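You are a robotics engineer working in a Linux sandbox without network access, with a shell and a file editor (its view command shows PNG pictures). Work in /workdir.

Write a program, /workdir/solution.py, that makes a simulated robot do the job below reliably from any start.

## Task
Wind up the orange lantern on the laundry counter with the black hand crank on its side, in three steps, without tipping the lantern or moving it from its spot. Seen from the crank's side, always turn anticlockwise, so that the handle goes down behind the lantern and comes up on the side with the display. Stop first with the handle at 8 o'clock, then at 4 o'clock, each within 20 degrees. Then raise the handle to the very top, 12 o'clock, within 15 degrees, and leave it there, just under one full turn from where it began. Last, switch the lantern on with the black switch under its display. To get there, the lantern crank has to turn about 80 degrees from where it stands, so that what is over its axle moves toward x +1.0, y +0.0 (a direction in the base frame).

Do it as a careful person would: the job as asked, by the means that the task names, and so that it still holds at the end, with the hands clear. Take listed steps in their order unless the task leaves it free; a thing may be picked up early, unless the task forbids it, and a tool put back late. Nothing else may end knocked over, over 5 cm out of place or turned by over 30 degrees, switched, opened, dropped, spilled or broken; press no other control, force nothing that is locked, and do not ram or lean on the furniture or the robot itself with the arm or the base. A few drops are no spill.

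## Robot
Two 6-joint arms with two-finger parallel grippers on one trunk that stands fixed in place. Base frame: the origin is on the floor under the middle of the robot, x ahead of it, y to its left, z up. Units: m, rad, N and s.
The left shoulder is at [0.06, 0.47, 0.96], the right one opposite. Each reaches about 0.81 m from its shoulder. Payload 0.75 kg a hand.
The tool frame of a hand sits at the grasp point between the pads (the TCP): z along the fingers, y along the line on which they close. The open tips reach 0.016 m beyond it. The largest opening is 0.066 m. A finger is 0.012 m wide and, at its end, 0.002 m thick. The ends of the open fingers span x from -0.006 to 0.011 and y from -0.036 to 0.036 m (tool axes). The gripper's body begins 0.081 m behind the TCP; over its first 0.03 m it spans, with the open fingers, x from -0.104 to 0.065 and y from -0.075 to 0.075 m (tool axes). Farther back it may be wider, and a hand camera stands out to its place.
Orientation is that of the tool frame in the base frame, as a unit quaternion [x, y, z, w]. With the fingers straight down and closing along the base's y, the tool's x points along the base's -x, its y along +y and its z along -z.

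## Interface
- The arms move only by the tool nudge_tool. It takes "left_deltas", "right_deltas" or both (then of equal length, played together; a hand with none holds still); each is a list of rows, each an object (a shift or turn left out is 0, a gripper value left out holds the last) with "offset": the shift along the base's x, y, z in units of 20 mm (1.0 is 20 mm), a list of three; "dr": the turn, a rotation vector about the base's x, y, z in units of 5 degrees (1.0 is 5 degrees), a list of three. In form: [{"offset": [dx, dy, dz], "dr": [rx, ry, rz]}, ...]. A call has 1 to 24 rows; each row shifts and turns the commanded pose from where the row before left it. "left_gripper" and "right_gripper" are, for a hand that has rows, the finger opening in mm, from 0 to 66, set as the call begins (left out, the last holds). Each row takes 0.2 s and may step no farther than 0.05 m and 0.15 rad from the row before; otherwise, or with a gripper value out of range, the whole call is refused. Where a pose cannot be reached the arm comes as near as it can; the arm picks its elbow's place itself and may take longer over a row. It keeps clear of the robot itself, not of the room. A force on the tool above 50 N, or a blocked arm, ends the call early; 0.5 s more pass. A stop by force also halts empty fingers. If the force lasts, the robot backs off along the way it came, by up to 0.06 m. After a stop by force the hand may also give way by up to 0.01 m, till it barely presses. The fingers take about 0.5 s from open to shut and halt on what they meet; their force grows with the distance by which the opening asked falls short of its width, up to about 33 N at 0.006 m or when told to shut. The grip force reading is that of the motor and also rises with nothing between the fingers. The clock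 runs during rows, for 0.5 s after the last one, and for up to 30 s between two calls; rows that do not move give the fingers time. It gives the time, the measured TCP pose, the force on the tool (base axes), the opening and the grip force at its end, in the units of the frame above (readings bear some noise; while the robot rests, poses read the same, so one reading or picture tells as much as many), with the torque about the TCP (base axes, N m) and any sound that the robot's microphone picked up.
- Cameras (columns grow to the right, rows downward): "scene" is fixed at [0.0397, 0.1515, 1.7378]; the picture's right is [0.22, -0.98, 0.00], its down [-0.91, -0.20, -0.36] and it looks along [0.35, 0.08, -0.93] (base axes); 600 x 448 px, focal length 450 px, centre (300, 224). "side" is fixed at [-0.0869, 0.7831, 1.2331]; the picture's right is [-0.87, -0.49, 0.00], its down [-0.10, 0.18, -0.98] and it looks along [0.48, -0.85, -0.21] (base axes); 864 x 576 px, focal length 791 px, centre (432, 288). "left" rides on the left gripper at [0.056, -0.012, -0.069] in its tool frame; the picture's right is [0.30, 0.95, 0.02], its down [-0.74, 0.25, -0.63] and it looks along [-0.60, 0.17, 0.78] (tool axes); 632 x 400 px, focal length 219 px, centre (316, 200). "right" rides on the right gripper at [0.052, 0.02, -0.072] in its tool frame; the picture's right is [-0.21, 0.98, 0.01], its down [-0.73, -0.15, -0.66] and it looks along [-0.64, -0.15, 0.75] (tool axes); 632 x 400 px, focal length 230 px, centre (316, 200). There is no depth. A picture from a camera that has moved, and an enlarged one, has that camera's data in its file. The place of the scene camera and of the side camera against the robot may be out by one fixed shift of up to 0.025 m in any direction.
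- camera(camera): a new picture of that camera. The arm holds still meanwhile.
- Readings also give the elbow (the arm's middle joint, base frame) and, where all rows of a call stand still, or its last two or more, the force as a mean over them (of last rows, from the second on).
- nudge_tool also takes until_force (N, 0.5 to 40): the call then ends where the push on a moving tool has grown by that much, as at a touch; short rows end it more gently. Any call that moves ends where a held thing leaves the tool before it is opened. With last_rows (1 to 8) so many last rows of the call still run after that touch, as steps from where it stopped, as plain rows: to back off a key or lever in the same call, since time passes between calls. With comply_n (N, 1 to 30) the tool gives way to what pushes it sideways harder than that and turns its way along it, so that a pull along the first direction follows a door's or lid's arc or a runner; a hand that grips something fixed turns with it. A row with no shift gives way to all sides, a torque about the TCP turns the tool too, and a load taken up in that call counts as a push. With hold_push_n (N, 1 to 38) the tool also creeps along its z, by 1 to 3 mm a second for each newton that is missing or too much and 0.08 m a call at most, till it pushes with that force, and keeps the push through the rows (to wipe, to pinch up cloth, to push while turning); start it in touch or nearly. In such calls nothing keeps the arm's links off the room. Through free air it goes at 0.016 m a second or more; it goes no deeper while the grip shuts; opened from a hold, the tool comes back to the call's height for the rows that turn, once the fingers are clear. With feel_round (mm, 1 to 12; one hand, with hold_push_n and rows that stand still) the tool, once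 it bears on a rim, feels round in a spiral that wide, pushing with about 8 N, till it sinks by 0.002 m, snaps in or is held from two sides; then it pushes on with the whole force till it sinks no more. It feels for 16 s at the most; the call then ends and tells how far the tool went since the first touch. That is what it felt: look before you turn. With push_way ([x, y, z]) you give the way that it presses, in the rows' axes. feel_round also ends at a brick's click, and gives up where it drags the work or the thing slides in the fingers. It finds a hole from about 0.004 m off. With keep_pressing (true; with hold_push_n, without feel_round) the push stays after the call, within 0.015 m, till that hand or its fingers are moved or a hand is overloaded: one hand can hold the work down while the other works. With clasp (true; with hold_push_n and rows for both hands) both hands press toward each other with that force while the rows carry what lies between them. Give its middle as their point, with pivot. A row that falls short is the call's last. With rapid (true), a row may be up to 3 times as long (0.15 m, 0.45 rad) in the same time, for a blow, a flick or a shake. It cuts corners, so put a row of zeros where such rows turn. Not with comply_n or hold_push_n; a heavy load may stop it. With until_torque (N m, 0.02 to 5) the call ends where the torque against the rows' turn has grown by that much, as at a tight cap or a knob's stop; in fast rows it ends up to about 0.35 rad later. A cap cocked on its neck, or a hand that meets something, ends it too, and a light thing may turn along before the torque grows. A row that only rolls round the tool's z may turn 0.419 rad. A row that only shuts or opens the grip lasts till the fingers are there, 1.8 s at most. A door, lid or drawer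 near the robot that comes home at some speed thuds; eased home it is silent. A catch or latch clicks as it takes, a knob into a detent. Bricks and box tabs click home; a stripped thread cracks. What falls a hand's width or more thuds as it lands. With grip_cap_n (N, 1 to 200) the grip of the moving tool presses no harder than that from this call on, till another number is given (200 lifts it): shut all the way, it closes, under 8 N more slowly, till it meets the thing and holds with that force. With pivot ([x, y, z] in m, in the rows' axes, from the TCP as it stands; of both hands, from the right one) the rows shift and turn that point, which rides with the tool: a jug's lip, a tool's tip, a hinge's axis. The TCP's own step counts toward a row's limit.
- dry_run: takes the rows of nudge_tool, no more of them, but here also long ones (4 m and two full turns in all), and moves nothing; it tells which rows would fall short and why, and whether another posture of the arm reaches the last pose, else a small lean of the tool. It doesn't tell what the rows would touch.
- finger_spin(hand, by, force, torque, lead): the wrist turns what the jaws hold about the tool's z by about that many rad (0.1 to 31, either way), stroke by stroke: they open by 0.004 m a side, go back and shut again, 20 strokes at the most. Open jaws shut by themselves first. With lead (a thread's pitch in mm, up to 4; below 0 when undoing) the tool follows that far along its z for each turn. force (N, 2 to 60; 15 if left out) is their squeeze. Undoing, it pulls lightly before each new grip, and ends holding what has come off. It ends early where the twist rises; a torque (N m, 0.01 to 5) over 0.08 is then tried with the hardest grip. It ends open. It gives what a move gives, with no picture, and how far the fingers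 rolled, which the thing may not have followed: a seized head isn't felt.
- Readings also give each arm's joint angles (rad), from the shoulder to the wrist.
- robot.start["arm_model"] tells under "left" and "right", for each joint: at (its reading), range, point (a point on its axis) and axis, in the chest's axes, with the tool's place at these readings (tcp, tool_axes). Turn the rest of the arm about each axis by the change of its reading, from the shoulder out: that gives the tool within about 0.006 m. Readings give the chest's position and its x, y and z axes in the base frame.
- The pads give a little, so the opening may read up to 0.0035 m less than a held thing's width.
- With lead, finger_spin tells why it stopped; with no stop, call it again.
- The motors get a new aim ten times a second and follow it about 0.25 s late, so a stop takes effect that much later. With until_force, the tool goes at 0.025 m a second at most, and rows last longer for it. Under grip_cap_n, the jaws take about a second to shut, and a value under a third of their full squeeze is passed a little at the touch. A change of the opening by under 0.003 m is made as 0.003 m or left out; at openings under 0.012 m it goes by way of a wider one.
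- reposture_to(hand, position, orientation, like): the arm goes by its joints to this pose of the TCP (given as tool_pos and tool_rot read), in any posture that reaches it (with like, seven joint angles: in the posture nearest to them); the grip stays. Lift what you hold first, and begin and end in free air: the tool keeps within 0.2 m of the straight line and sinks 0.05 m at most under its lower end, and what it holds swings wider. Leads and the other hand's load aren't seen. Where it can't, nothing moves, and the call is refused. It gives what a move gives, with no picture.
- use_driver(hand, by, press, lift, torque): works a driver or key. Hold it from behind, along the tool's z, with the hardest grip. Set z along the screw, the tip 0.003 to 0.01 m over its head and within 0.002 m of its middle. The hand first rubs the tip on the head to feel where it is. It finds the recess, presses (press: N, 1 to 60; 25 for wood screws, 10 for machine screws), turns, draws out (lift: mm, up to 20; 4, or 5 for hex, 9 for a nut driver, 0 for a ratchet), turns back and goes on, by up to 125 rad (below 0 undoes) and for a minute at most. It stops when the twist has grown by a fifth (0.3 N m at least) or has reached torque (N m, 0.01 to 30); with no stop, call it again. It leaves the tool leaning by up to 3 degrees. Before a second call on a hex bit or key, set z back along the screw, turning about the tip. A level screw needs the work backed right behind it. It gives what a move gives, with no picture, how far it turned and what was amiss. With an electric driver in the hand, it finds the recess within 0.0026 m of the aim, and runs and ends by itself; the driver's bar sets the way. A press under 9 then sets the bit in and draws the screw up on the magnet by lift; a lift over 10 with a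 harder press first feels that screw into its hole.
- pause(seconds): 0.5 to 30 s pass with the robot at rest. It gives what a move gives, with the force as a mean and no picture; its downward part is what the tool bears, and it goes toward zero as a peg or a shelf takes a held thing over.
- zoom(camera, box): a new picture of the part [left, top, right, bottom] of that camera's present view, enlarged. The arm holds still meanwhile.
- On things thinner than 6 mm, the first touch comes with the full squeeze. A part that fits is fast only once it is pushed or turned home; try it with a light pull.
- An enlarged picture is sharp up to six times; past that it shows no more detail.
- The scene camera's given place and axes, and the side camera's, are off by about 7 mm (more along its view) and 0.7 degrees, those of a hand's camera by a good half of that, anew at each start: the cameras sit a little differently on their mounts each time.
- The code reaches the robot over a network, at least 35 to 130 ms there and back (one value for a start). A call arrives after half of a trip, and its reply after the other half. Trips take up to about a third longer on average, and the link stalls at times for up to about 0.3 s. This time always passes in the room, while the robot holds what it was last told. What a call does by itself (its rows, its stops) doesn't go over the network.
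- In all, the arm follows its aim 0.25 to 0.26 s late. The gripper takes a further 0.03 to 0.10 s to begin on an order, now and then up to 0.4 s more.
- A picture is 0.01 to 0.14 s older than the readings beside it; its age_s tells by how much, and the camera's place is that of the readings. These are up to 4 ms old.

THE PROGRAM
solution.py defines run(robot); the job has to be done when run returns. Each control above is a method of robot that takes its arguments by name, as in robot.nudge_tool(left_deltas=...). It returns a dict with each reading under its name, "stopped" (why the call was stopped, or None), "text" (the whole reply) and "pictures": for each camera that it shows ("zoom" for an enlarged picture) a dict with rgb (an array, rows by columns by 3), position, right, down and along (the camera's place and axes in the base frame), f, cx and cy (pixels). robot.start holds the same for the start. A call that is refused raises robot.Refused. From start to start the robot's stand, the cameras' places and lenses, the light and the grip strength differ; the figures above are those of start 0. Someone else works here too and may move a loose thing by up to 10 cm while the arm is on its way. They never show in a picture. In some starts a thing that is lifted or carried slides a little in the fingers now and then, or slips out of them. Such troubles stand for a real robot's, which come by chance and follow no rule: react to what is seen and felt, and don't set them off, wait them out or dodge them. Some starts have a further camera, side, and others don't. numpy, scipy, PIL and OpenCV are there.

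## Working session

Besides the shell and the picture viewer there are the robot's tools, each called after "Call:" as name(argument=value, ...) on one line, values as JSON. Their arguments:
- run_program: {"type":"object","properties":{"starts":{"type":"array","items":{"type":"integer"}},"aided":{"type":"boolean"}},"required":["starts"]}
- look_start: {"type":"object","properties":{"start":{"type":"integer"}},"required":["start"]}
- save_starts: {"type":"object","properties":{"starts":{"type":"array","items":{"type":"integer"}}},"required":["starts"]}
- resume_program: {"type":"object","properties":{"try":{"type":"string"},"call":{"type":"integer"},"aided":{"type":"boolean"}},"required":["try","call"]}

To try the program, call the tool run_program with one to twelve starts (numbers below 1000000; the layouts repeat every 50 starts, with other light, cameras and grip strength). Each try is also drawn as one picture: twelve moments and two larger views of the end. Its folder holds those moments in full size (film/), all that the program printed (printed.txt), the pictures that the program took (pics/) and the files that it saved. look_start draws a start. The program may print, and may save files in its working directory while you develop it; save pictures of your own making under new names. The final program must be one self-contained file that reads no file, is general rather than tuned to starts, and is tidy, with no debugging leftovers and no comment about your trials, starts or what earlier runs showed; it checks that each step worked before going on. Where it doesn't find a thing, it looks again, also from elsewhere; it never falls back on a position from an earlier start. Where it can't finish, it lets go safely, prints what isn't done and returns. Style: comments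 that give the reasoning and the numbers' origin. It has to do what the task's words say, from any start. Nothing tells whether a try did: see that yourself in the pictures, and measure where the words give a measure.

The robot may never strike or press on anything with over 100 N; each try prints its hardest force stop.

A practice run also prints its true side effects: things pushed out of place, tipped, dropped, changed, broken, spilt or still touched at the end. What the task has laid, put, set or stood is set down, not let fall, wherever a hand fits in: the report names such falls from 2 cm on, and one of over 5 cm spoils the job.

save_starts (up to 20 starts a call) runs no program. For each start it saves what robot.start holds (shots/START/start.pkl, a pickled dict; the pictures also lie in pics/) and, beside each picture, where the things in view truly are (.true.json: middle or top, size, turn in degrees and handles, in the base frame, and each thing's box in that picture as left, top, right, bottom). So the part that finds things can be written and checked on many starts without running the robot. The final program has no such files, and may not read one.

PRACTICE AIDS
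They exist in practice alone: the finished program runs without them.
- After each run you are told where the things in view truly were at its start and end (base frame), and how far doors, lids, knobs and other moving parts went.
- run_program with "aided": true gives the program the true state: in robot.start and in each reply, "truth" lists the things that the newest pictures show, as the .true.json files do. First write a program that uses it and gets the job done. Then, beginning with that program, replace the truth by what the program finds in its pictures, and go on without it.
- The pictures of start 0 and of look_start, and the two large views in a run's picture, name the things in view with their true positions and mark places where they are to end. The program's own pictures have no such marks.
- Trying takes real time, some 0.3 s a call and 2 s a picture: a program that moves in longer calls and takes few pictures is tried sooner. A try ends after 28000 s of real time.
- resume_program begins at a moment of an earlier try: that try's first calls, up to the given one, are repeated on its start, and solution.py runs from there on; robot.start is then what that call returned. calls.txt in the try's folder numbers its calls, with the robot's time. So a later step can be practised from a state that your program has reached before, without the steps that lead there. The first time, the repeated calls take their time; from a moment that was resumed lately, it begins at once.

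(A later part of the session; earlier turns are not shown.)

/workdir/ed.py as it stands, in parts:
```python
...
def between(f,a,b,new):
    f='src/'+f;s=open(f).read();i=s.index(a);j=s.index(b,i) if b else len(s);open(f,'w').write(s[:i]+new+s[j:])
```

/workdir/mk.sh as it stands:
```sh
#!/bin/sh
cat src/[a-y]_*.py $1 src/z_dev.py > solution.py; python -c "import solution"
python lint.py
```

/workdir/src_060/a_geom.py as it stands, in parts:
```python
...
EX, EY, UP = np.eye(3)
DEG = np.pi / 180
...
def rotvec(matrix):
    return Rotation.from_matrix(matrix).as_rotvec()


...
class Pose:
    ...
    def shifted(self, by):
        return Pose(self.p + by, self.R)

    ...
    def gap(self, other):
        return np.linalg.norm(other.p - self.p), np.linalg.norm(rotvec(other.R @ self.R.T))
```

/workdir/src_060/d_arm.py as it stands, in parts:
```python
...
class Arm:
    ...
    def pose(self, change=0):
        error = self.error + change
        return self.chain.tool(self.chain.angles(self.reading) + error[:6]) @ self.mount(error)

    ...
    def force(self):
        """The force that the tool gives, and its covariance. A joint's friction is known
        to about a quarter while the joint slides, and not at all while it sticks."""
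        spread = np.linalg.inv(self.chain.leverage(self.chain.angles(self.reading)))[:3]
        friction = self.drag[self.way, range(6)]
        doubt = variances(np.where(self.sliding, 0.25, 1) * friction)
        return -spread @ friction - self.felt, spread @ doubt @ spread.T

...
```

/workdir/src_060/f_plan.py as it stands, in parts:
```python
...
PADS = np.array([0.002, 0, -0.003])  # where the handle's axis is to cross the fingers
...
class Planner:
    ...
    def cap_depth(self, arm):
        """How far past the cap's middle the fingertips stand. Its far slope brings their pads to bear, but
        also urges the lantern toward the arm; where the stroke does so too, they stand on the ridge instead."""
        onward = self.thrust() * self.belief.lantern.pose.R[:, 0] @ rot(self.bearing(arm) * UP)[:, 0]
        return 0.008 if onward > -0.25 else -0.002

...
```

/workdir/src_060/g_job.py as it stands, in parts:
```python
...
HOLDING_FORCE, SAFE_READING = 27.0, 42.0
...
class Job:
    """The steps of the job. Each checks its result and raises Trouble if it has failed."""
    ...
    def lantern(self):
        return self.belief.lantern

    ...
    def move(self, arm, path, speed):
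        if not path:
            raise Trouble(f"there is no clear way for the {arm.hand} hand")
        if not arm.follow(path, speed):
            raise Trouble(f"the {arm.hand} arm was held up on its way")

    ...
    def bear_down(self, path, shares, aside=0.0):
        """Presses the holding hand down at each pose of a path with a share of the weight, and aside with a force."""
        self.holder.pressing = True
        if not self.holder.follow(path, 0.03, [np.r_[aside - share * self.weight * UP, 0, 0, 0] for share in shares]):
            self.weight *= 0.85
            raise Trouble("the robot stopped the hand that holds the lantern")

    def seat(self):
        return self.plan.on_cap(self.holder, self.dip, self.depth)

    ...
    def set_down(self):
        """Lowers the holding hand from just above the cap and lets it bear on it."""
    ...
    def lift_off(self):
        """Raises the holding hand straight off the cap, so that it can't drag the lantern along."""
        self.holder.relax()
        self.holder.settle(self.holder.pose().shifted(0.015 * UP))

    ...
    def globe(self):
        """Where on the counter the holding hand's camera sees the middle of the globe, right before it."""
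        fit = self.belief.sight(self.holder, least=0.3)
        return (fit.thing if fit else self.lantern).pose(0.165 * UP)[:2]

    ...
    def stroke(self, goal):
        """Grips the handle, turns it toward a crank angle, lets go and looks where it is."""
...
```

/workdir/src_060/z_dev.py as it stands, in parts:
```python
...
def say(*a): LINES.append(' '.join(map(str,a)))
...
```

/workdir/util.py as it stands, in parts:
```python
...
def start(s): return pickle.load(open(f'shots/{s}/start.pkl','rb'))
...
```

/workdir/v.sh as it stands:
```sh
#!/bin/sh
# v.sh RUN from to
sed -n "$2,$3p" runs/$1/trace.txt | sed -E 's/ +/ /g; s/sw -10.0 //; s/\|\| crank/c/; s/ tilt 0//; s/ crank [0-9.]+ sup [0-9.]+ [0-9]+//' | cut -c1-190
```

```bash
cd /workdir && cat > e1.py <<'E'
from ed import *
f='g_job.py'
between(f,'''            if np.linalg.norm(arm.felt) > SAFE_READING:''','''            felt, doubt = arm.force()''','')
between(f,'''            shift = np.linalg.norm(self.globe() - globe)''','''            if np.linalg.norm(now(PADS) - axle - rot''','''            # A stretched arm's friction can take its reading near the limit. 3 mm is three times the pictures' scatter.
            if np.linalg.norm(arm.felt) > SAFE_READING or np.linalg.norm(self.globe() - globe) > 0.003:
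                self.hold_firmer()
                break
''')
between(f,'    def brace','    def globe','''    def hold_firmer(self):
        """Braces the strokes from now on, with up to a quarter more weight while the reading leaves room for it."""
        say("# firmer")
        self.plan.braced = True
        if np.linalg.norm(self.holder.felt) < SAFE_READING:
            self.firmness = min(self.firmness + 0.125, 1.25)

    def brace(self):
        """Sets the holding hand against the coming stroke. It leans against 0.4 of the stroke's level
        force, which is the share of the cap's height at which the axle lies."""
        arm, self.depth = self.holder, self.plan.cap_depth(self.holder)
        if arm.pose().gap(self.seat())[0] > 0.005:
            self.lift_off()
            self.move(arm, [self.seat().shifted(0.02 * UP)], 0.04)
            self.set_down()
        thrust = self.effort * self.plan.thrust() * self.lantern.pose.R[:, 0]
        self.bear_down([arm.pose()] * 2, [self.firmness] * 2, -0.4 * thrust)
        say("# braced", self.firmness, arm.felt)

''')
E
python e1.py && ./mk.sh
```

```text
unused member Fit support
```

Call:
run_program(starts=[63,3,9,59,1213,7], aided=true)

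```text
start 63: the program ran to its end; ended at 501 s after 339 calls; force stops 0; side effects: none; picture: runs/061_start63/film.png
truly, at the start (base frame, m): lantern crank middle [0.546, -0.074, 0.987], turned to 40.0 degrees (shut 0.0, open 360.0); lantern switch middle [0.454, -0.057, 0.925], turned to -10.0 degrees (shut -10.0, open 10.0); wind-up lantern middle [0.485, -0.095, 0.991], turned -141.0 degrees; canvas shoe middle [0.421, -0.443, 0.917], turned -8.0 degrees; shoe dryer button middle [0.519, -0.49, 0.9], slid to -0.0 (shut 0.0, open 0.003); hand towel middle [0.583, 0.37, 0.942], its own corners [[0.41, 0.362, 0.824], [0.732, 0.345, 0.814], [0.746, 0.36, 0.846], [0.433, 0.407, 0.825]], 12% lying open
truly, at the end (base frame, m): lantern crank middle [0.522, -0.057, 0.994], turned to 354.2 degrees (shut 0.0, open 360.0); lantern switch middle [0.446, -0.063, 0.926], turned to 10.0 degrees (shut -10.0, open 10.0); wind-up lantern middle [0.478, -0.1, 0.991], turned -139.0 degrees; canvas shoe middle [0.421, -0.443, 0.917], turned -8.0 degrees; shoe dryer button middle [0.519, -0.49, 0.9], slid to -0.0 (shut 0.0, open 0.003); tea towel middle [0.711, 0.274, 1.194], its own corners [[0.567, 0.284, 1.091], [0.838, 0.246, 1.1], [0.85, 0.275, 1.093], [0.58, 0.302, 1.102]], 12% lying open; hand towel middle [0.583, 0.37, 0.942], its own corners [[0.41, 0.362, 0.824], [0.732, 0.345, 0.814], [0.746, 0.36, 0.846], [0.433, 0.407, 0.825]], 12% lying open
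truly, parts that move: lantern crank turns from 0 (shut) to 360 (open) degrees: 40 at the start, 40 to 354.2 on the way, 354.2 at the end; lantern switch turns from -10 (shut) to 10 (open) degrees: -10 at the start, -10 to 10 on the way, 10 at the end; shoe dryer button slides from 0 (shut) to 3 (open) mm: -0 at the start, -0 to -0 on the way, -0 at the end; sewing drawer slides from 0 (shut) to 390 (open) mm: 0 at the start, 0 to 0 on the way, 0 at the end
The handle rests -1 degrees from 8 o'clock.
The handle rests -0 degrees from 4 o'clock.
The handle rests -6 degrees from 12 o'clock.
The switch has clicked over.
{'tilt': 0, 'back': 0.3, 'top': 354.2, 'shift': 8, 'yaw': 22.0, 't': 501.1, 'L': 45, 'R': 40} || crank 354.2 sw 10.0 d[-7 -5] yaw +2 tilt 0 [] ['pressed 6 [-53.2   1.8  56. ] ']

start 3: the program ran to its end; ended at 276 s after 172 calls; force stops 0; side effects: none; picture: runs/061_start3/film.png
truly, at the start (base frame, m): lantern crank middle [0.478, 0.138, 0.984], turned to 40.0 degrees (shut 0.0, open 360.0); lantern switch middle [0.406, 0.079, 0.923], turned to -10.0 degrees (shut -10.0, open 10.0); wind-up lantern middle [0.455, 0.078, 0.989], turned -91.0 degrees; canvas shoe middle [0.448, -0.257, 0.915], turned 0.0 degrees; hand towel middle [0.49, 0.571, 0.939], its own corners [[0.32, 0.538, 0.822], [0.641, 0.568, 0.811], [0.652, 0.584, 0.843], [0.336, 0.586, 0.823]], 12% lying open; tea towel middle [0.63, 0.495, 1.192], its own corners [[0.487, 0.484, 1.089], [0.76, 0.486, 1.098], [0.768, 0.516, 1.09], [0.496, 0.504, 1.1]], 12% lying open; shoe dryer button middle [0.552, -0.289, 0.898], slid to -0.0 (shut 0.0, open 0.003)
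truly, at the end (base frame, m): lantern crank middle [0.458, 0.137, 0.992], turned to 355.0 degrees (shut 0.0, open 360.0); lantern switch middle [0.411, 0.076, 0.923], turned to 10.0 degrees (shut -10.0, open 10.0); wind-up lantern middle [0.46, 0.076, 0.989], turned -90.0 degrees; canvas shoe middle [0.448, -0.257, 0.915], turned 0.0 degrees; shoe dryer button middle [0.552, -0.289, 0.898], slid to -0.0 (shut 0.0, open 0.003); tea towel middle [0.63, 0.495, 1.192], its own corners [[0.487, 0.484, 1.089], [0.76, 0.486, 1.098], [0.768, 0.516, 1.09], [0.496, 0.504, 1.1]], 12% lying open; hand towel middle [0.49, 0.571, 0.939], its own corners [[0.32, 0.538, 0.822], [0.641, 0.568, 0.811], [0.652, 0.584, 0.843], [0.336, 0.586, 0.823]], 12% lying open; shoe dryer middle [0.713, -0.17, 0.948], turned -87.0 degrees
truly, parts that move: lantern crank turns from 0 (shut) to 360 (open) degrees: 40 at the start, 40 to 355 on the way, 355 at the end; lantern switch turns from -10 (shut) to 10 (open) degrees: -10 at the start, -10 to 10 on the way, 10 at the end; shoe dryer button slides from 0 (shut) to 3 (open) mm: -0 at the start, -0 to -0 on the way, -0 at the end; sewing drawer slides from 0 (shut) to 390 (open) mm: 0 at the start, 0 to 0 on the way, 0 at the end
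The handle rests -3 degrees from 8 o'clock.
The handle rests -2 degrees from 4 o'clock.
The handle rests -5 degrees from 12 o'clock.
The switch has clicked over.
{'tilt': 0, 'back': 0, 'top': 355.0, 'shift': 5, 'yaw': 1.0, 't': 275.5, 'L': 32, 'R': 44} || crank 355.0 sw 10.0 d[ 5 -2] yaw +1 tilt 0 [] ['pressed 6 [-53.    0.9  54.7] ']

start 9: the program ran to its end; ended at 335 s after 206 calls; force stops 0; side effects: none; picture: runs/061_start9/film.png
truly, at the start (base frame, m): lantern crank middle [0.525, 0.051, 0.982], turned to 40.0 degrees (shut 0.0, open 360.0); lantern switch middle [0.455, -0.011, 0.921], turned to -10.0 degrees (shut -10.0, open 10.0); wind-up lantern middle [0.504, -0.01, 0.987], turned -89.0 degrees; canvas shoe middle [0.471, -0.35, 0.913], turned -3.0 degrees; hand towel middle [0.557, 0.474, 0.938], its own corners [[0.385, 0.451, 0.82], [0.707, 0.463, 0.809], [0.719, 0.479, 0.841], [0.403, 0.497, 0.821]], 12% lying open; shoe dryer button middle [0.573, -0.388, 0.896], slid to -0.0 (shut 0.0, open 0.003)
truly, at the end (base frame, m): lantern crank middle [0.497, 0.051, 0.99], turned to 354.7 degrees (shut 0.0, open 360.0); lantern switch middle [0.455, -0.013, 0.921], turned to 10.0 degrees (shut -10.0, open 10.0); wind-up lantern middle [0.504, -0.01, 0.987], turned -87.0 degrees; canvas shoe middle [0.471, -0.35, 0.913], turned -3.0 degrees; shoe dryer button middle [0.573, -0.388, 0.896], slid to -0.0 (shut 0.0, open 0.003); tea towel middle [0.693, 0.391, 1.19], its own corners [[0.549, 0.387, 1.087], [0.822, 0.375, 1.096], [0.831, 0.404, 1.089], [0.559, 0.407, 1.098]], 12% lying open
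truly, parts that move: lantern crank turns from 0 (shut) to 360 (open) degrees: 40 at the start, 40 to 354.8 on the way, 354.7 at the end; lantern switch turns from -10 (shut) to 10 (open) degrees: -10 at the start, -10 to 10 on the way, 10 at the end; shoe dryer button slides from 0 (shut) to 3 (open) mm: -0 at the start, -0 to -0 on the way, -0 at the end; sewing drawer slides from 0 (shut) to 390 (open) mm: 0 at the start, 0 to 0 on the way, 0 at the end
The handle rests -1 degrees from 8 o'clock.
The handle rests -1 degrees from 4 o'clock.
The handle rests -5 degrees from 12 o'clock.
The switch has clicked over.
{'tilt': 0, 'back': 0.1, 'top': 354.8, 'shift': 2, 'yaw': 3.0, 't': 334.4, 'L': 35, 'R': 39} || crank 354.7 sw 10.0 d[0 0] yaw +2 tilt 0 [] ['pressed 3 [-55.   -0.   53.2] ']

start 59: the program ran to its end; ended at 282 s after 171 calls; force stops 0; side effects: none; picture: runs/061_start59/film.png
truly, at the start (base frame, m): lantern crank middle [0.525, 0.051, 0.982], turned to 40.0 degrees (shut 0.0, open 360.0); lantern switch middle [0.455, -0.011, 0.921], turned to -10.0 degrees (shut -10.0, open 10.0); wind-up lantern middle [0.504, -0.01, 0.987], turned -89.0 degrees; canvas shoe middle [0.471, -0.35, 0.913], turned -3.0 degrees; hand towel middle [0.557, 0.474, 0.938], its own corners [[0.385, 0.451, 0.82], [0.707, 0.463, 0.809], [0.719, 0.479, 0.841], [0.403, 0.497, 0.821]], 12% lying open
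truly, at the end (base frame, m): lantern crank middle [0.501, 0.052, 0.99], turned to 357.1 degrees (shut 0.0, open 360.0); lantern switch middle [0.454, -0.01, 0.921], turned to 10.0 degrees (shut -10.0, open 10.0); wind-up lantern middle [0.503, -0.009, 0.987], turned -89.0 degrees; canvas shoe middle [0.471, -0.35, 0.913], turned -3.0 degrees; tea towel middle [0.693, 0.391, 1.19], its own corners [[0.549, 0.387, 1.087], [0.822, 0.375, 1.096], [0.831, 0.404, 1.089], [0.559, 0.407, 1.098]], 12% lying open
truly, parts that move: lantern crank turns from 0 (shut) to 360 (open) degrees: 40 at the start, 40 to 357.1 on the way, 357.1 at the end; lantern switch turns from -10 (shut) to 10 (open) degrees: -10 at the start, -10 to 10 on the way, 10 at the end; shoe dryer button slides from 0 (shut) to 3 (open) mm: -0 at the start, -0 to -0 on the way, -0 at the end; sewing drawer slides from 0 (shut) to 390 (open) mm: 0 at the start, 0 to 0 on the way, 0 at the end
The handle rests +0 degrees from 8 o'clock.
The handle rests +1 degrees from 4 o'clock.
The handle rests -2 degrees from 12 o'clock.
The switch has clicked over.
{'tilt': 0, 'back': 0.6, 'top': 357.1, 'shift': 1, 'yaw': 0, 't': 281.9, 'L': 29, 'R': 37} || crank 357.1 sw 10.0 d[-1  1] yaw +0 tilt 0 [] ['pressed 3 [-55.   -0.3  54.1] ']

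start 1213: the program ran to its end; ended at 479 s after 329 calls; force stops 0; side effects: none; picture: runs/061_start1213/film.png
truly, at the start (base frame, m): lantern crank middle [0.546, -0.074, 0.987], turned to 40.0 degrees (shut 0.0, open 360.0); lantern switch middle [0.454, -0.057, 0.925], turned to -10.0 degrees (shut -10.0, open 10.0); wind-up lantern middle [0.485, -0.095, 0.991], turned -141.0 degrees; canvas shoe middle [0.421, -0.443, 0.917], turned -8.0 degrees; shoe dryer button middle [0.519, -0.49, 0.9], slid to -0.0 (shut 0.0, open 0.003); hand towel middle [0.583, 0.37, 0.942], its own corners [[0.41, 0.362, 0.824], [0.732, 0.345, 0.814], [0.746, 0.36, 0.846], [0.433, 0.407, 0.825]], 12% lying open
truly, at the end (base frame, m): lantern crank middle [0.521, -0.056, 0.994], turned to 354.6 degrees (shut 0.0, open 360.0); lantern switch middle [0.445, -0.058, 0.926], turned to 10.0 degrees (shut -10.0, open 10.0); wind-up lantern middle [0.476, -0.096, 0.991], turned -141.0 degrees; canvas shoe middle [0.421, -0.443, 0.917], turned -8.0 degrees; shoe dryer button middle [0.519, -0.49, 0.9], slid to -0.0 (shut 0.0, open 0.003); tea towel middle [0.711, 0.274, 1.194], its own corners [[0.567, 0.284, 1.091], [0.838, 0.246, 1.1], [0.85, 0.275, 1.093], [0.58, 0.302, 1.102]], 12% lying open
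truly, parts that move: lantern crank turns from 0 (shut) to 360 (open) degrees: 40 at the start, 40 to 354.7 on the way, 354.6 at the end; lantern switch turns from -10 (shut) to 10 (open) degrees: -10 at the start, -10 to 10 on the way, 10 at the end; shoe dryer button slides from 0 (shut) to 3 (open) mm: -0 at the start, -0 to -0 on the way, -0 at the end; sewing drawer slides from 0 (shut) to 390 (open) mm: 0 at the start, 0 to 0 on the way, 0 at the end
The handle rests -2 degrees from 8 o'clock.
The handle rests -1 degrees from 4 o'clock.
The handle rests -5 degrees from 12 o'clock.
The switch has clicked over.
{'tilt': 0, 'back': 2.6, 'top': 354.7, 'shift': 9, 'yaw': 21.0, 't': 478.5, 'L': 42, 'R': 36} || crank 354.6 sw 10.0 d[-9 -1] yaw +0 tilt 0 [] ['pressed 3 [-54.4   1.9  55.1] ']

start 7: the program ran to its end; ended at 265 s after 170 calls; force stops 0; side effects: none; picture: runs/061_start7/film.png
truly, at the start (base frame, m): lantern crank middle [0.446, 0.126, 0.996], turned to 40.0 degrees (shut 0.0, open 360.0); lantern switch middle [0.453, 0.032, 0.935], turned to -10.0 degrees (shut -10.0, open 10.0); wind-up lantern middle [0.483, 0.072, 1.001], turned -36.0 degrees; canvas shoe middle [0.461, -0.284, 0.927], turned -1.0 degrees; hand towel middle [0.521, 0.542, 0.951], its own corners [[0.35, 0.514, 0.834], [0.672, 0.536, 0.823], [0.683, 0.552, 0.855], [0.367, 0.561, 0.835]], 12% lying open
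truly, at the end (base frame, m): lantern crank middle [0.432, 0.102, 1.004], turned to 357.3 degrees (shut 0.0, open 360.0); lantern switch middle [0.456, 0.029, 0.935], turned to 10.0 degrees (shut -10.0, open 10.0); wind-up lantern middle [0.483, 0.07, 1.001], turned -34.0 degrees; canvas shoe middle [0.461, -0.284, 0.927], turned -1.0 degrees; tea towel middle [0.66, 0.463, 1.204], its own corners [[0.516, 0.455, 1.101], [0.79, 0.451, 1.11], [0.798, 0.481, 1.102], [0.526, 0.475, 1.112]], 12% lying open; hand towel middle [0.521, 0.542, 0.951], its own corners [[0.35, 0.514, 0.834], [0.672, 0.536, 0.823], [0.683, 0.552, 0.855], [0.367, 0.561, 0.835]], 12% lying open
truly, parts that move: lantern crank turns from 0 (shut) to 360 (open) degrees: 40 at the start, 40 to 357.3 on the way, 357.3 at the end; lantern switch turns from -10 (shut) to 10 (open) degrees: -10 at the start, -10 to 10 on the way, 10 at the end; shoe dryer button slides from 0 (shut) to 3 (open) mm: -0 at the start, -0 to -0 on the way, -0 at the end; sewing drawer slides from 0 (shut) to 390 (open) mm: 62.7 at the start, 62.7 to 62.7 on the way, 62.7 at the end; tweezers arm turns from 0 (shut) to 3 (open) degrees: -0 at the start, -0 to -0 on the way, -0 at the end
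The handle rests -4 degrees from 8 o'clock.
The handle rests -2 degrees from 4 o'clock.
The handle rests -3 degrees from 12 o'clock.
The switch has clicked over.
{'tilt': 0, 'back': 0.5, 'top': 357.3, 'shift': 2, 'yaw': 2.0, 't': 264.6, 'L': 27, 'R': 43} || crank 357.3 sw 10.0 d[ 0 -2] yaw +2 tilt 0 [] ['pressed 12 [-51.3  -1.7  66.3]']
```

```bash
cd /workdir && cp -r src src_061 && cat > ofault.py <<'E'

_G=[0]
_globe=Job.globe
def _gl(s):
    _G[0]+=1
    mode=0 if s.robot.start['truth'][2]['yaw']<-60 else 1
    if mode==0 and _G[0] in(3,10) and s.worker.opening<0.03:
        k={}
        for a in s.arms:
            k[a.hand+'_deltas']=[{'offset':((a.reading.p-a.aim.p)/0.02/4).tolist(),'dr':(rotvec(a.reading.R@a.aim.R.T)/(5*DEG)/4).tolist()}]*4
        s.robot.nudge_tool(**k);say('# INJECT reset')
    if mode==1 and _G[0]==9:
        d=-s.holder.reading.R[:,2]*[1,1,0]*0.06
        s.robot.nudge_tool(right_deltas=[{'offset':[0,0,2]}]*2+[{'offset':(d/0.02/2).tolist()}]*2+[{'offset':[0,0,-1]}]*4);say('# INJECT off cap')
    return _globe(s)
Job.globe=_gl
E
./mk.sh ofault.py; python - <<'E'
import pickle,glob
st=pickle.load(open('/workdir/runs/061_start3/log.pkl','rb'))
print([t['name'] for t in [e for e in st if 'o' in e][0]['o']['truth']])
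E
```

```text
unused member Fit support
long 1399 142
['lantern crank', 'lantern switch', 'wind-up lantern', 'canvas shoe', 'tea towel', 'shoe dryer button', 'hand towel']
```

Call:
run_program(starts=[15,102,4], aided=true)

```text
start 15: the program ran to its end; ended at 254 s after 150 calls; force stops 0; side effects: none; picture: runs/062_start15/film.png
truly, at the start (base frame, m): lantern crank middle [0.418, 0.173, 0.988], turned to 40.0 degrees (shut 0.0, open 360.0); lantern switch middle [0.342, 0.119, 0.927], turned to -10.0 degrees (shut -10.0, open 10.0); left loafer middle [0.389, -0.583, 0.919], turned 3.0 degrees; hand towel middle [0.459, 0.59, 0.944], its own corners [[0.286, 0.571, 0.826], [0.609, 0.576, 0.815], [0.621, 0.592, 0.847], [0.306, 0.617, 0.827]], 12% lying open; tea towel middle [0.593, 0.504, 1.196], its own corners [[0.449, 0.503, 1.093], [0.722, 0.485, 1.102], [0.731, 0.515, 1.095], [0.46, 0.523, 1.104]], 12% lying open; shoe dryer button middle [0.456, -0.272, 0.902], slid to -0.0 (shut 0.0, open 0.003); canvas shoe middle [0.355, -0.232, 0.919], turned -4.0 degrees; right loafer middle [0.679, -0.496, 0.919], turned -89.0 degrees; shoe polisher switch middle [0.592, -0.717, 0.992], turned to -10.0 degrees (shut -10.0, open 10.0); wind-up lantern middle [0.391, 0.115, 0.993], turned -95.0 degrees; bead scoop middle [0.354, -0.831, 0.903], turned 174.0 degrees; shoe polisher middle [0.655, -0.816, 0.992], turned -91.0 degrees; shoe dryer middle [0.626, -0.165, 0.952], turned -91.0 degrees
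truly, at the end (base frame, m): lantern crank middle [0.397, 0.175, 0.996], turned to 359.8 degrees (shut 0.0, open 360.0); lantern switch middle [0.341, 0.12, 0.927], turned to 10.0 degrees (shut -10.0, open 10.0); wind-up lantern middle [0.39, 0.114, 0.993], turned -96.0 degrees; canvas shoe middle [0.355, -0.232, 0.919], turned -4.0 degrees; shoe dryer button middle [0.456, -0.272, 0.902], slid to -0.0 (shut 0.0, open 0.003); tea towel middle [0.593, 0.504, 1.196], its own corners [[0.449, 0.503, 1.093], [0.722, 0.485, 1.102], [0.731, 0.515, 1.095], [0.46, 0.523, 1.104]], 12% lying open; hand towel middle [0.459, 0.59, 0.944], its own corners [[0.286, 0.571, 0.826], [0.609, 0.576, 0.815], [0.621, 0.592, 0.847], [0.306, 0.617, 0.827]], 12% lying open; shoe dryer middle [0.626, -0.165, 0.952], turned -91.0 degrees
truly, parts that move: lantern crank turns from 0 (shut) to 360 (open) degrees: 40 at the start, 40 to 359.8 on the way, 359.8 at the end; lantern switch turns from -10 (shut) to 10 (open) degrees: -10 at the start, -10 to 10 on the way, 10 at the end; shoe dryer button slides from 0 (shut) to 3 (open) mm: -0 at the start, -0 to -0 on the way, -0 at the end; shoe polisher switch turns from -10 (shut) to 10 (open) degrees: -10 at the start, -10 to -10 on the way, -10 at the end; sewing drawer slides from 0 (shut) to 390 (open) mm: 0 at the start, 0 to 0 on the way, 0 at the end
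The handle rests +5 degrees from 8 o'clock.
Letting go: the holding hand is off the cap
The handle rests +2 degrees from 4 o'clock.
The handle rests +1 degrees from 12 o'clock.
The switch has clicked over.
{'tilt': 0, 'back': 0.2, 'top': 359.8, 'shift': 1, 'yaw': 1.0, 't': 253.3, 'L': 20, 'R': 43} || crank 359.8 sw 10.0 d[-1 -1] yaw -1 tilt 0 ['NOTE send failed'] ['pressed 6 [-54.5  -0.1  52.9] ']

start 102: the program ran to its end; ended at 381 s after 241 calls; force stops 0; side effects: none; picture: runs/062_start102/film.png
truly, at the start (base frame, m): lantern crank middle [0.412, 0.158, 0.981], turned to 40.0 degrees (shut 0.0, open 360.0); lantern switch middle [0.418, 0.064, 0.919], turned to -10.0 degrees (shut -10.0, open 10.0); wind-up lantern middle [0.447, 0.104, 0.986], turned -37.0 degrees; canvas shoe middle [0.469, -0.239, 0.912], turned 3.0 degrees; hand towel middle [0.466, 0.59, 0.936], its own corners [[0.298, 0.548, 0.818], [0.617, 0.595, 0.808], [0.627, 0.612, 0.84], [0.311, 0.596, 0.82]], 12% lying open; shoe dryer button middle [0.575, -0.266, 0.895], slid to -0.0 (shut 0.0, open 0.003); tea towel middle [0.61, 0.521, 1.188], its own corners [[0.467, 0.502, 1.085], [0.741, 0.519, 1.094], [0.746, 0.55, 1.087], [0.476, 0.523, 1.096]], 12% lying open
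truly, at the end (base frame, m): lantern crank middle [0.395, 0.131, 0.989], turned to 357.2 degrees (shut 0.0, open 360.0); lantern switch middle [0.418, 0.057, 0.92], turned to 10.0 degrees (shut -10.0, open 10.0); wind-up lantern middle [0.446, 0.098, 0.986], turned -35.0 degrees; canvas shoe middle [0.469, -0.239, 0.912], turned 3.0 degrees; tea towel middle [0.61, 0.521, 1.188], its own corners [[0.467, 0.502, 1.085], [0.741, 0.519, 1.094], [0.746, 0.55, 1.087], [0.476, 0.523, 1.096]], 12% lying open
truly, parts that move: lantern crank turns from 0 (shut) to 360 (open) degrees: 40 at the start, 40 to 357.2 on the way, 357.2 at the end; lantern switch turns from -10 (shut) to 10 (open) degrees: -10 at the start, -10 to 10 on the way, 10 at the end; shoe dryer button slides from 0 (shut) to 3 (open) mm: -0 at the start, -0 to -0 on the way, -0 at the end; sewing drawer slides from 0 (shut) to 390 (open) mm: 0 at the start, 0 to 0 on the way, 0 at the end
Letting go: the holding hand is off the cap
The handle rests +1 degrees from 8 o'clock.
The handle rests +1 degrees from 4 o'clock.
The handle rests -2 degrees from 12 o'clock.
The switch has clicked over.
{'tilt': 1, 'back': 0.3, 'top': 357.2, 'shift': 6, 'yaw': 5.0, 't': 381.4, 'L': 27, 'R': 40} || crank 357.2 sw 10.0 d[-1 -6] yaw +2 tilt 0 ['NOTE send failed'] ['pressed 3 [-56.1   0.4  57.3] ']

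start 4: the program ran to its end; ended at 345 s after 215 calls; force stops 0; side effects: none; picture: runs/062_start4/film.png
truly, at the start (base frame, m): lantern crank middle [0.428, 0.119, 0.979], turned to 40.0 degrees (shut 0.0, open 360.0); lantern switch middle [0.427, 0.025, 0.917], turned to -10.0 degrees (shut -10.0, open 10.0); wind-up lantern middle [0.459, 0.062, 0.984], turned -41.0 degrees; canvas shoe middle [0.418, -0.27, 0.91], turned -5.0 degrees; shoe dryer button middle [0.519, -0.312, 0.893], slid to -0.0 (shut 0.0, open 0.003)
truly, at the end (base frame, m): lantern crank middle [0.403, 0.09, 0.987], turned to 358.2 degrees (shut 0.0, open 360.0); lantern switch middle [0.42, 0.014, 0.918], turned to 10.0 degrees (shut -10.0, open 10.0); wind-up lantern middle [0.451, 0.053, 0.984], turned -39.0 degrees; canvas shoe middle [0.418, -0.27, 0.91], turned -5.0 degrees; shoe dryer button middle [0.519, -0.312, 0.893], slid to -0.0 (shut 0.0, open 0.003); shoe dryer middle [0.69, -0.207, 0.943], turned -92.0 degrees
truly, parts that move: lantern crank turns from 0 (shut) to 360 (open) degrees: 40 at the start, 40 to 358.2 on the way, 358.2 at the end; lantern switch turns from -10 (shut) to 10 (open) degrees: -10 at the start, -10 to 10 on the way, 10 at the end; shoe dryer button slides from 0 (shut) to 3 (open) mm: -0 at the start, -0 to -0 on the way, -0 at the end; sewing drawer slides from 0 (shut) to 390 (open) mm: 48.5 at the start, 48.5 to 48.5 on the way, 48.5 at the end
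The handle rests -4 degrees from 8 o'clock.
Letting go: the holding hand is off the cap
The handle rests +1 degrees from 4 o'clock.
The handle rests -1 degrees from 12 o'clock.
The switch has clicked over.
{'tilt': 2, 'back': 6.6, 'top': 358.2, 'shift': 12, 'yaw': 5.0, 't': 344.5, 'L': 30, 'R': 41} || crank 358.2 sw 10.0 d[-8 -9] yaw +2 tilt 0 ['NOTE send failed'] ['pressed 12 [-50.5  -1.6  65.9]']
```

Call:
run_program(starts=[3,6], aided=true)

```text
start 3: the program ran to its end; ended at 386 s after 225 calls; force stops 0; side effects: none; picture: runs/063_start3/film.png
truly, at the start (base frame, m): lantern crank middle [0.478, 0.138, 0.984], turned to 40.0 degrees (shut 0.0, open 360.0); lantern switch middle [0.406, 0.079, 0.923], turned to -10.0 degrees (shut -10.0, open 10.0); wind-up lantern middle [0.455, 0.078, 0.989], turned -91.0 degrees; canvas shoe middle [0.448, -0.257, 0.915], turned 0.0 degrees; hand towel middle [0.49, 0.571, 0.939], its own corners [[0.32, 0.538, 0.822], [0.641, 0.568, 0.811], [0.652, 0.584, 0.843], [0.336, 0.586, 0.823]], 12% lying open; tea towel middle [0.63, 0.495, 1.192], its own corners [[0.487, 0.484, 1.089], [0.76, 0.486, 1.098], [0.768, 0.516, 1.09], [0.496, 0.504, 1.1]], 12% lying open; shoe dryer button middle [0.552, -0.289, 0.898], slid to -0.0 (shut 0.0, open 0.003)
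truly, at the end (base frame, m): lantern crank middle [0.457, 0.134, 0.992], turned to 354.8 degrees (shut 0.0, open 360.0); lantern switch middle [0.411, 0.073, 0.923], turned to 10.0 degrees (shut -10.0, open 10.0); wind-up lantern middle [0.46, 0.073, 0.989], turned -90.0 degrees; canvas shoe middle [0.448, -0.257, 0.915], turned 0.0 degrees; shoe dryer button middle [0.552, -0.289, 0.898], slid to -0.0 (shut 0.0, open 0.003); tea towel middle [0.63, 0.495, 1.192], its own corners [[0.487, 0.484, 1.089], [0.76, 0.486, 1.098], [0.768, 0.516, 1.09], [0.496, 0.504, 1.1]], 12% lying open; hand towel middle [0.49, 0.571, 0.939], its own corners [[0.32, 0.538, 0.822], [0.641, 0.568, 0.811], [0.652, 0.584, 0.843], [0.336, 0.586, 0.823]], 12% lying open; shoe dryer middle [0.713, -0.17, 0.948], turned -87.0 degrees
truly, parts that move: lantern crank turns from 0 (shut) to 360 (open) degrees: 40 at the start, 40 to 354.8 on the way, 354.8 at the end; lantern switch turns from -10 (shut) to 10 (open) degrees: -10 at the start, -10 to 10 on the way, 10 at the end; shoe dryer button slides from 0 (shut) to 3 (open) mm: -0 at the start, -0 to -0 on the way, -0 at the end; sewing drawer slides from 0 (shut) to 390 (open) mm: 0 at the start, 0 to 0 on the way, 0 at the end
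Letting go: the left arm was held up on its way
The handle rests -4 degrees from 8 o'clock.
Letting go: the left arm was held up on its way
The handle rests -1 degrees from 4 o'clock.
The handle rests -5 degrees from 12 o'clock.
The switch has clicked over.
{'tilt': 0, 'back': 0, 'top': 354.8, 'shift': 7, 'yaw': 2.0, 't': 385.5, 'L': 34, 'R': 45} || crank 354.8 sw 10.0 d[ 5 -5] yaw +1 tilt 0 ['NOTE send failed', 'NOTE send failed'] ['pressed 3 [-53.    0.5  55.4] ']

start 6: the program ran to its end; ended at 465 s after 262 calls; force stops 0; side effects: none; picture: runs/063_start6/film.png
truly, at the start (base frame, m): lantern crank middle [0.518, 0.116, 0.983], turned to 40.0 degrees (shut 0.0, open 360.0); lantern switch middle [0.425, 0.109, 0.922], turned to -10.0 degrees (shut -10.0, open 10.0); wind-up lantern middle [0.464, 0.08, 0.988], turned -126.0 degrees; canvas shoe middle [0.471, -0.258, 0.914], turned 3.0 degrees; shoe dryer button middle [0.576, -0.285, 0.897], slid to -0.0 (shut 0.0, open 0.003)
truly, at the end (base frame, m): lantern crank middle [0.506, 0.126, 0.991], turned to 358.4 degrees (shut 0.0, open 360.0); lantern switch middle [0.431, 0.106, 0.923], turned to 10.0 degrees (shut -10.0, open 10.0); wind-up lantern middle [0.47, 0.077, 0.988], turned -127.0 degrees; canvas shoe middle [0.471, -0.258, 0.914], turned 3.0 degrees; shoe dryer button middle [0.576, -0.285, 0.897], slid to -0.0 (shut 0.0, open 0.003); tea towel middle [0.617, 0.502, 1.191], its own corners [[0.474, 0.484, 1.088], [0.747, 0.499, 1.097], [0.753, 0.529, 1.09], [0.482, 0.504, 1.099]], 12% lying open
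truly, parts that move: lantern crank turns from 0 (shut) to 360 (open) degrees: 40 at the start, 34 to 358.4 on the way, 358.4 at the end; lantern switch turns from -10 (shut) to 10 (open) degrees: -10 at the start, -10 to 10 on the way, 10 at the end; shoe dryer button slides from 0 (shut) to 3 (open) mm: -0 at the start, -0 to -0 on the way, -0 at the end; sewing drawer slides from 0 (shut) to 390 (open) mm: 0 at the start, 0 to 0 on the way, 0 at the end
The handle rests +4 degrees from 8 o'clock.
Letting go: the left arm was held up on its way
The handle rests -0 degrees from 4 o'clock.
The handle rests -1 degrees from 12 o'clock.
The switch has clicked over.
{'tilt': 0, 'back': 6.0, 'top': 358.4, 'shift': 6, 'yaw': 1.0, 't': 465.1, 'L': 44, 'R': 42} || crank 358.4 sw 10.0 d[ 6 -3] yaw -1 tilt 0 ['NOTE send failed', 'NOTE send failed'] ['pressed 0 [-56.5  -0.2  53.8] ']
```

```bash
cd /workdir && f() { ./v.sh $1 $2 $3 | grep -v "pic\|sweep\|seat\|braced\|^# g" | sed -E "s/ w 0\.[0-9]+//; s/\{'left_gripper': ([0-9]+)[.0]*\}/G\1/" | cut -c1-130; }; n=$(grep -n -m1 "INJECT" runs/063_start3/trace.txt | cut -d: -f1); f 063_start3 $((n-3)) $((n+18)); echo; n=$(grep -n -m1 "STROKE" runs/063_start6/trace.txt | cut -d: -f1); f 063_start6 $n $((n+32))
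```

```text
 46.3 l 2 err [ 0.1 -1.6 5. ] [-0.7 -0. 0.9] F [-20 5 8] H33 c 53.2 d[ 4 -3] yaw +0
 aimed 23.9 turned 18.6 rolled 28.1 est 58.0 P [8.1 0.7 0.7] felt [10.7 -2.5 1.1] r 47.8 a 74.8
# INJECT reset
# firmer
 49.9 l 4 err [ 0.3 -2.2 4.7] [-1.3 0.3 1.2] F [22 -4 1] H11 c 53.8 d[ 5 -3] yaw +0
 51.3 l 3 G40 err [-2.2 -6.1 4.9] [-1.5 0. 0.6] F [17 -5 -1] H9 c 53.8 d[ 5 -4] yaw +1
NOTE send failed
# slid [ 5.3 -3.9] -0.4
 57.0 r 16 err [ 0.1 -0.1 -0. ] [-0.1 -0.1 -0.2] F [ -9 -13 25] H30 c 53.8 d[ 5 -4] yaw +1
 58.1 r 2 err [-0. -0.1 -0. ] [-0. -0. -0.1] F [ 1 -2 32] H33 c 53.8 d[ 5 -4] yaw +1
STROKE 46/18:67 e1 True
 64.7 l 7 err [-3.9 -9.5 18.5] [-1. -2.1 -1.5] F [19 -8 0] H35 c 53.8 d[ 5 -4] yaw +1
# TROUBLE the left arm was held up on its way
 66.1 l 4 err [-3.5 -9.2 18.1] [-1. -2.1 -1.4] F [ 2 -1 -3] H35 c 53.8 d[ 5 -4] yaw +1
 68.4 l 8 err [-0.6 1.1 1. ] [ 0. -0.4 0.3] F [18 -9 0] H34 c 53.8 d[ 5 -4] yaw +1
 71.7 l 13 err [-0.9 0.3 4. ] [ 0.1 -0.3 0.1] F [ 3 -1 -7] H34 c 53.8 d[ 5 -4] yaw +1

STROKE 26/118:27 e9 False
 47.9 l 41 err [ 0.5 -0.2 -5.7] [ 0.6 0.4 -0.2] F [1 0 3] H32 c 40.0 d[1 0] yaw +0
 51.6 l 11 err [ 1.8 -0.6 -10.8] [0.5 0.9 0. ] F [26 -7 -9] H33 c 40.0 d[1 0] yaw +0
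 53.5 l 2 err [ 0.5 -0.4 -3.2] [0.1 0.3 0.4] F [13 -4 -8] H32 c 40.0 d[1 0] yaw +0
 54.5 l 2 err [-0.1 -0.3 1.5] [-0.2 -0.2 0.1] F [-4 1 -6] H33 c 40.0 d[1 0] yaw +0
 56.9 l 4 G0 err [-0.1 -0.1 3.4] [-0.1 -0.3 -0.4] F [ 8 -1 -1] H32 c 34.0 d[1 0] yaw +0
 58.4 l 4 err [ 0.7 -0.6 -0.7] [0.4 1.2 0.1] F [ 6 -1 1] H32 c 42.2 d[1 0] yaw +0
 aimed 6.7 turned 8.1 rolled 8.3 est 47.7 P [7. 0. 0.] felt [ 8.5 -0.7 1.8] r 47.8 a 75.8
 60.1 l 2 err [ 0.7 -0.4 -0.6] [0.2 0.9 0.3] F [-7 3 0] H33 c 62.8 d[1 0] yaw +0
 aimed 26.9 turned 28.0 rolled 28.9 est 67.6 P [ 6.5 0.4 -0.9] felt [6.3 0.6 2. ] r 48.1 a 75.9
# INJECT reset
 63.6 l 4 err [ 0.4 -0.5 -0.5] [-0.6 0.8 0.6] F [10 -7 5] H10 c 63.0 d[0 0] yaw +0
NOTE send failed
 65.0 l 4 err [-0. -0.5 -0.7] [-0.7 0.9 0.7] F [24 -8 0] H11 c 63.0 d[0 0] yaw +0
 66.4 l 3 G40 err [-0.6 -0.4 -2. ] [-0.6 0.8 0.6] F [19 -6 -4] H12 c 63.0 d[0 0] yaw +0
# slid [ 4.3 -0.8] -0.7
 72.3 r 16 err [ 0.8 -0.4 0.1] [ 0.1 -0. 0.1] F [ 1 -1 34] H34 c 63.0 d[1 0] yaw +0
STROKE 26/58:19 e10 False
 75.3 l 8 err [-1. -0.3 4. ] [-0. -0.9 -0.7] F [-26 5 4] H31 c 63.0 d[1 0] yaw +0
 91.7 l 43 err [-2.6 0.4 4.1] [-0. 0.1 0.3] F [-8 8 -6] H30 c 63.1 d[1 0] yaw +0
111.7 l 57 err [ 0.5 -0.2 -1.4] [-0. 0.4 -0. ] F [ 9 -4 3] H29 c 63.1 d[1 0] yaw +0
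115.2 l 10 err [ 0.3 0.2 -3.7] [0.4 0.4 0.3] F [ 7 -3 -4] H29 c 63.1 d[1 0] yaw +0
117.2 l 2 err [ 0.1 0. -2.3] [0. 0.1 0.3] F [28 -8 -4] H29 c 63.1 d[1 0] yaw +0
```

```bash
cd /workdir && cat > q1.py <<'E'
import pickle,numpy as np,sys,glob
R=[]
for f in sorted(glob.glob('runs/0[3-6]*/log.pkl')):
    if int(f[5:8]) in (59,62,63) or int(f[5:8])<34: continue
    try: L=[e for e in pickle.load(open(f,'rb')) if 'o' in e]
    except Exception as x: continue
    aim=None;z=[]
    for e in L:
        o=e['o']
        if e['hand']=='right': aim=e['cmd'][0]
        if aim is not None and o['right_tool_pos'][2]-aim[2]>0.04: z.append(o['right_contact_force'][2])
    if z: R.append((min(z),f[5:-8]))
print(len(R),sorted(R)[:26])
E
python q1.py
```

```text
76 [(-10.8, '043_start1072'), (-9.7, '058_start3'), (-8.7, '035_start28'), (-7.9, '058_start63'), (16.8, '049_start102'), (17.8, '046_start102'), (18.4, '060_start63'), (19.3, '037_start13'), (19.3, '051_start102'), (19.6, '034_start13'), (19.8, '053_start13'), (19.8, '060_start13'), (20.1, '061_start1213'), (20.1, '061_start63'), (20.2, '038_start13'), (20.4, '038_start63'), (20.4, '043_start102'), (20.4, '053_start1213'), (20.5, '035_start13'), (20.7, '036_start13'), (20.7, '043_start1213'), (20.9, '039_start63'), (21.1, '056_start63'), (21.1, '057_start63'), (22.5, '037_start7'), (24.4, '039_start7')]
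```

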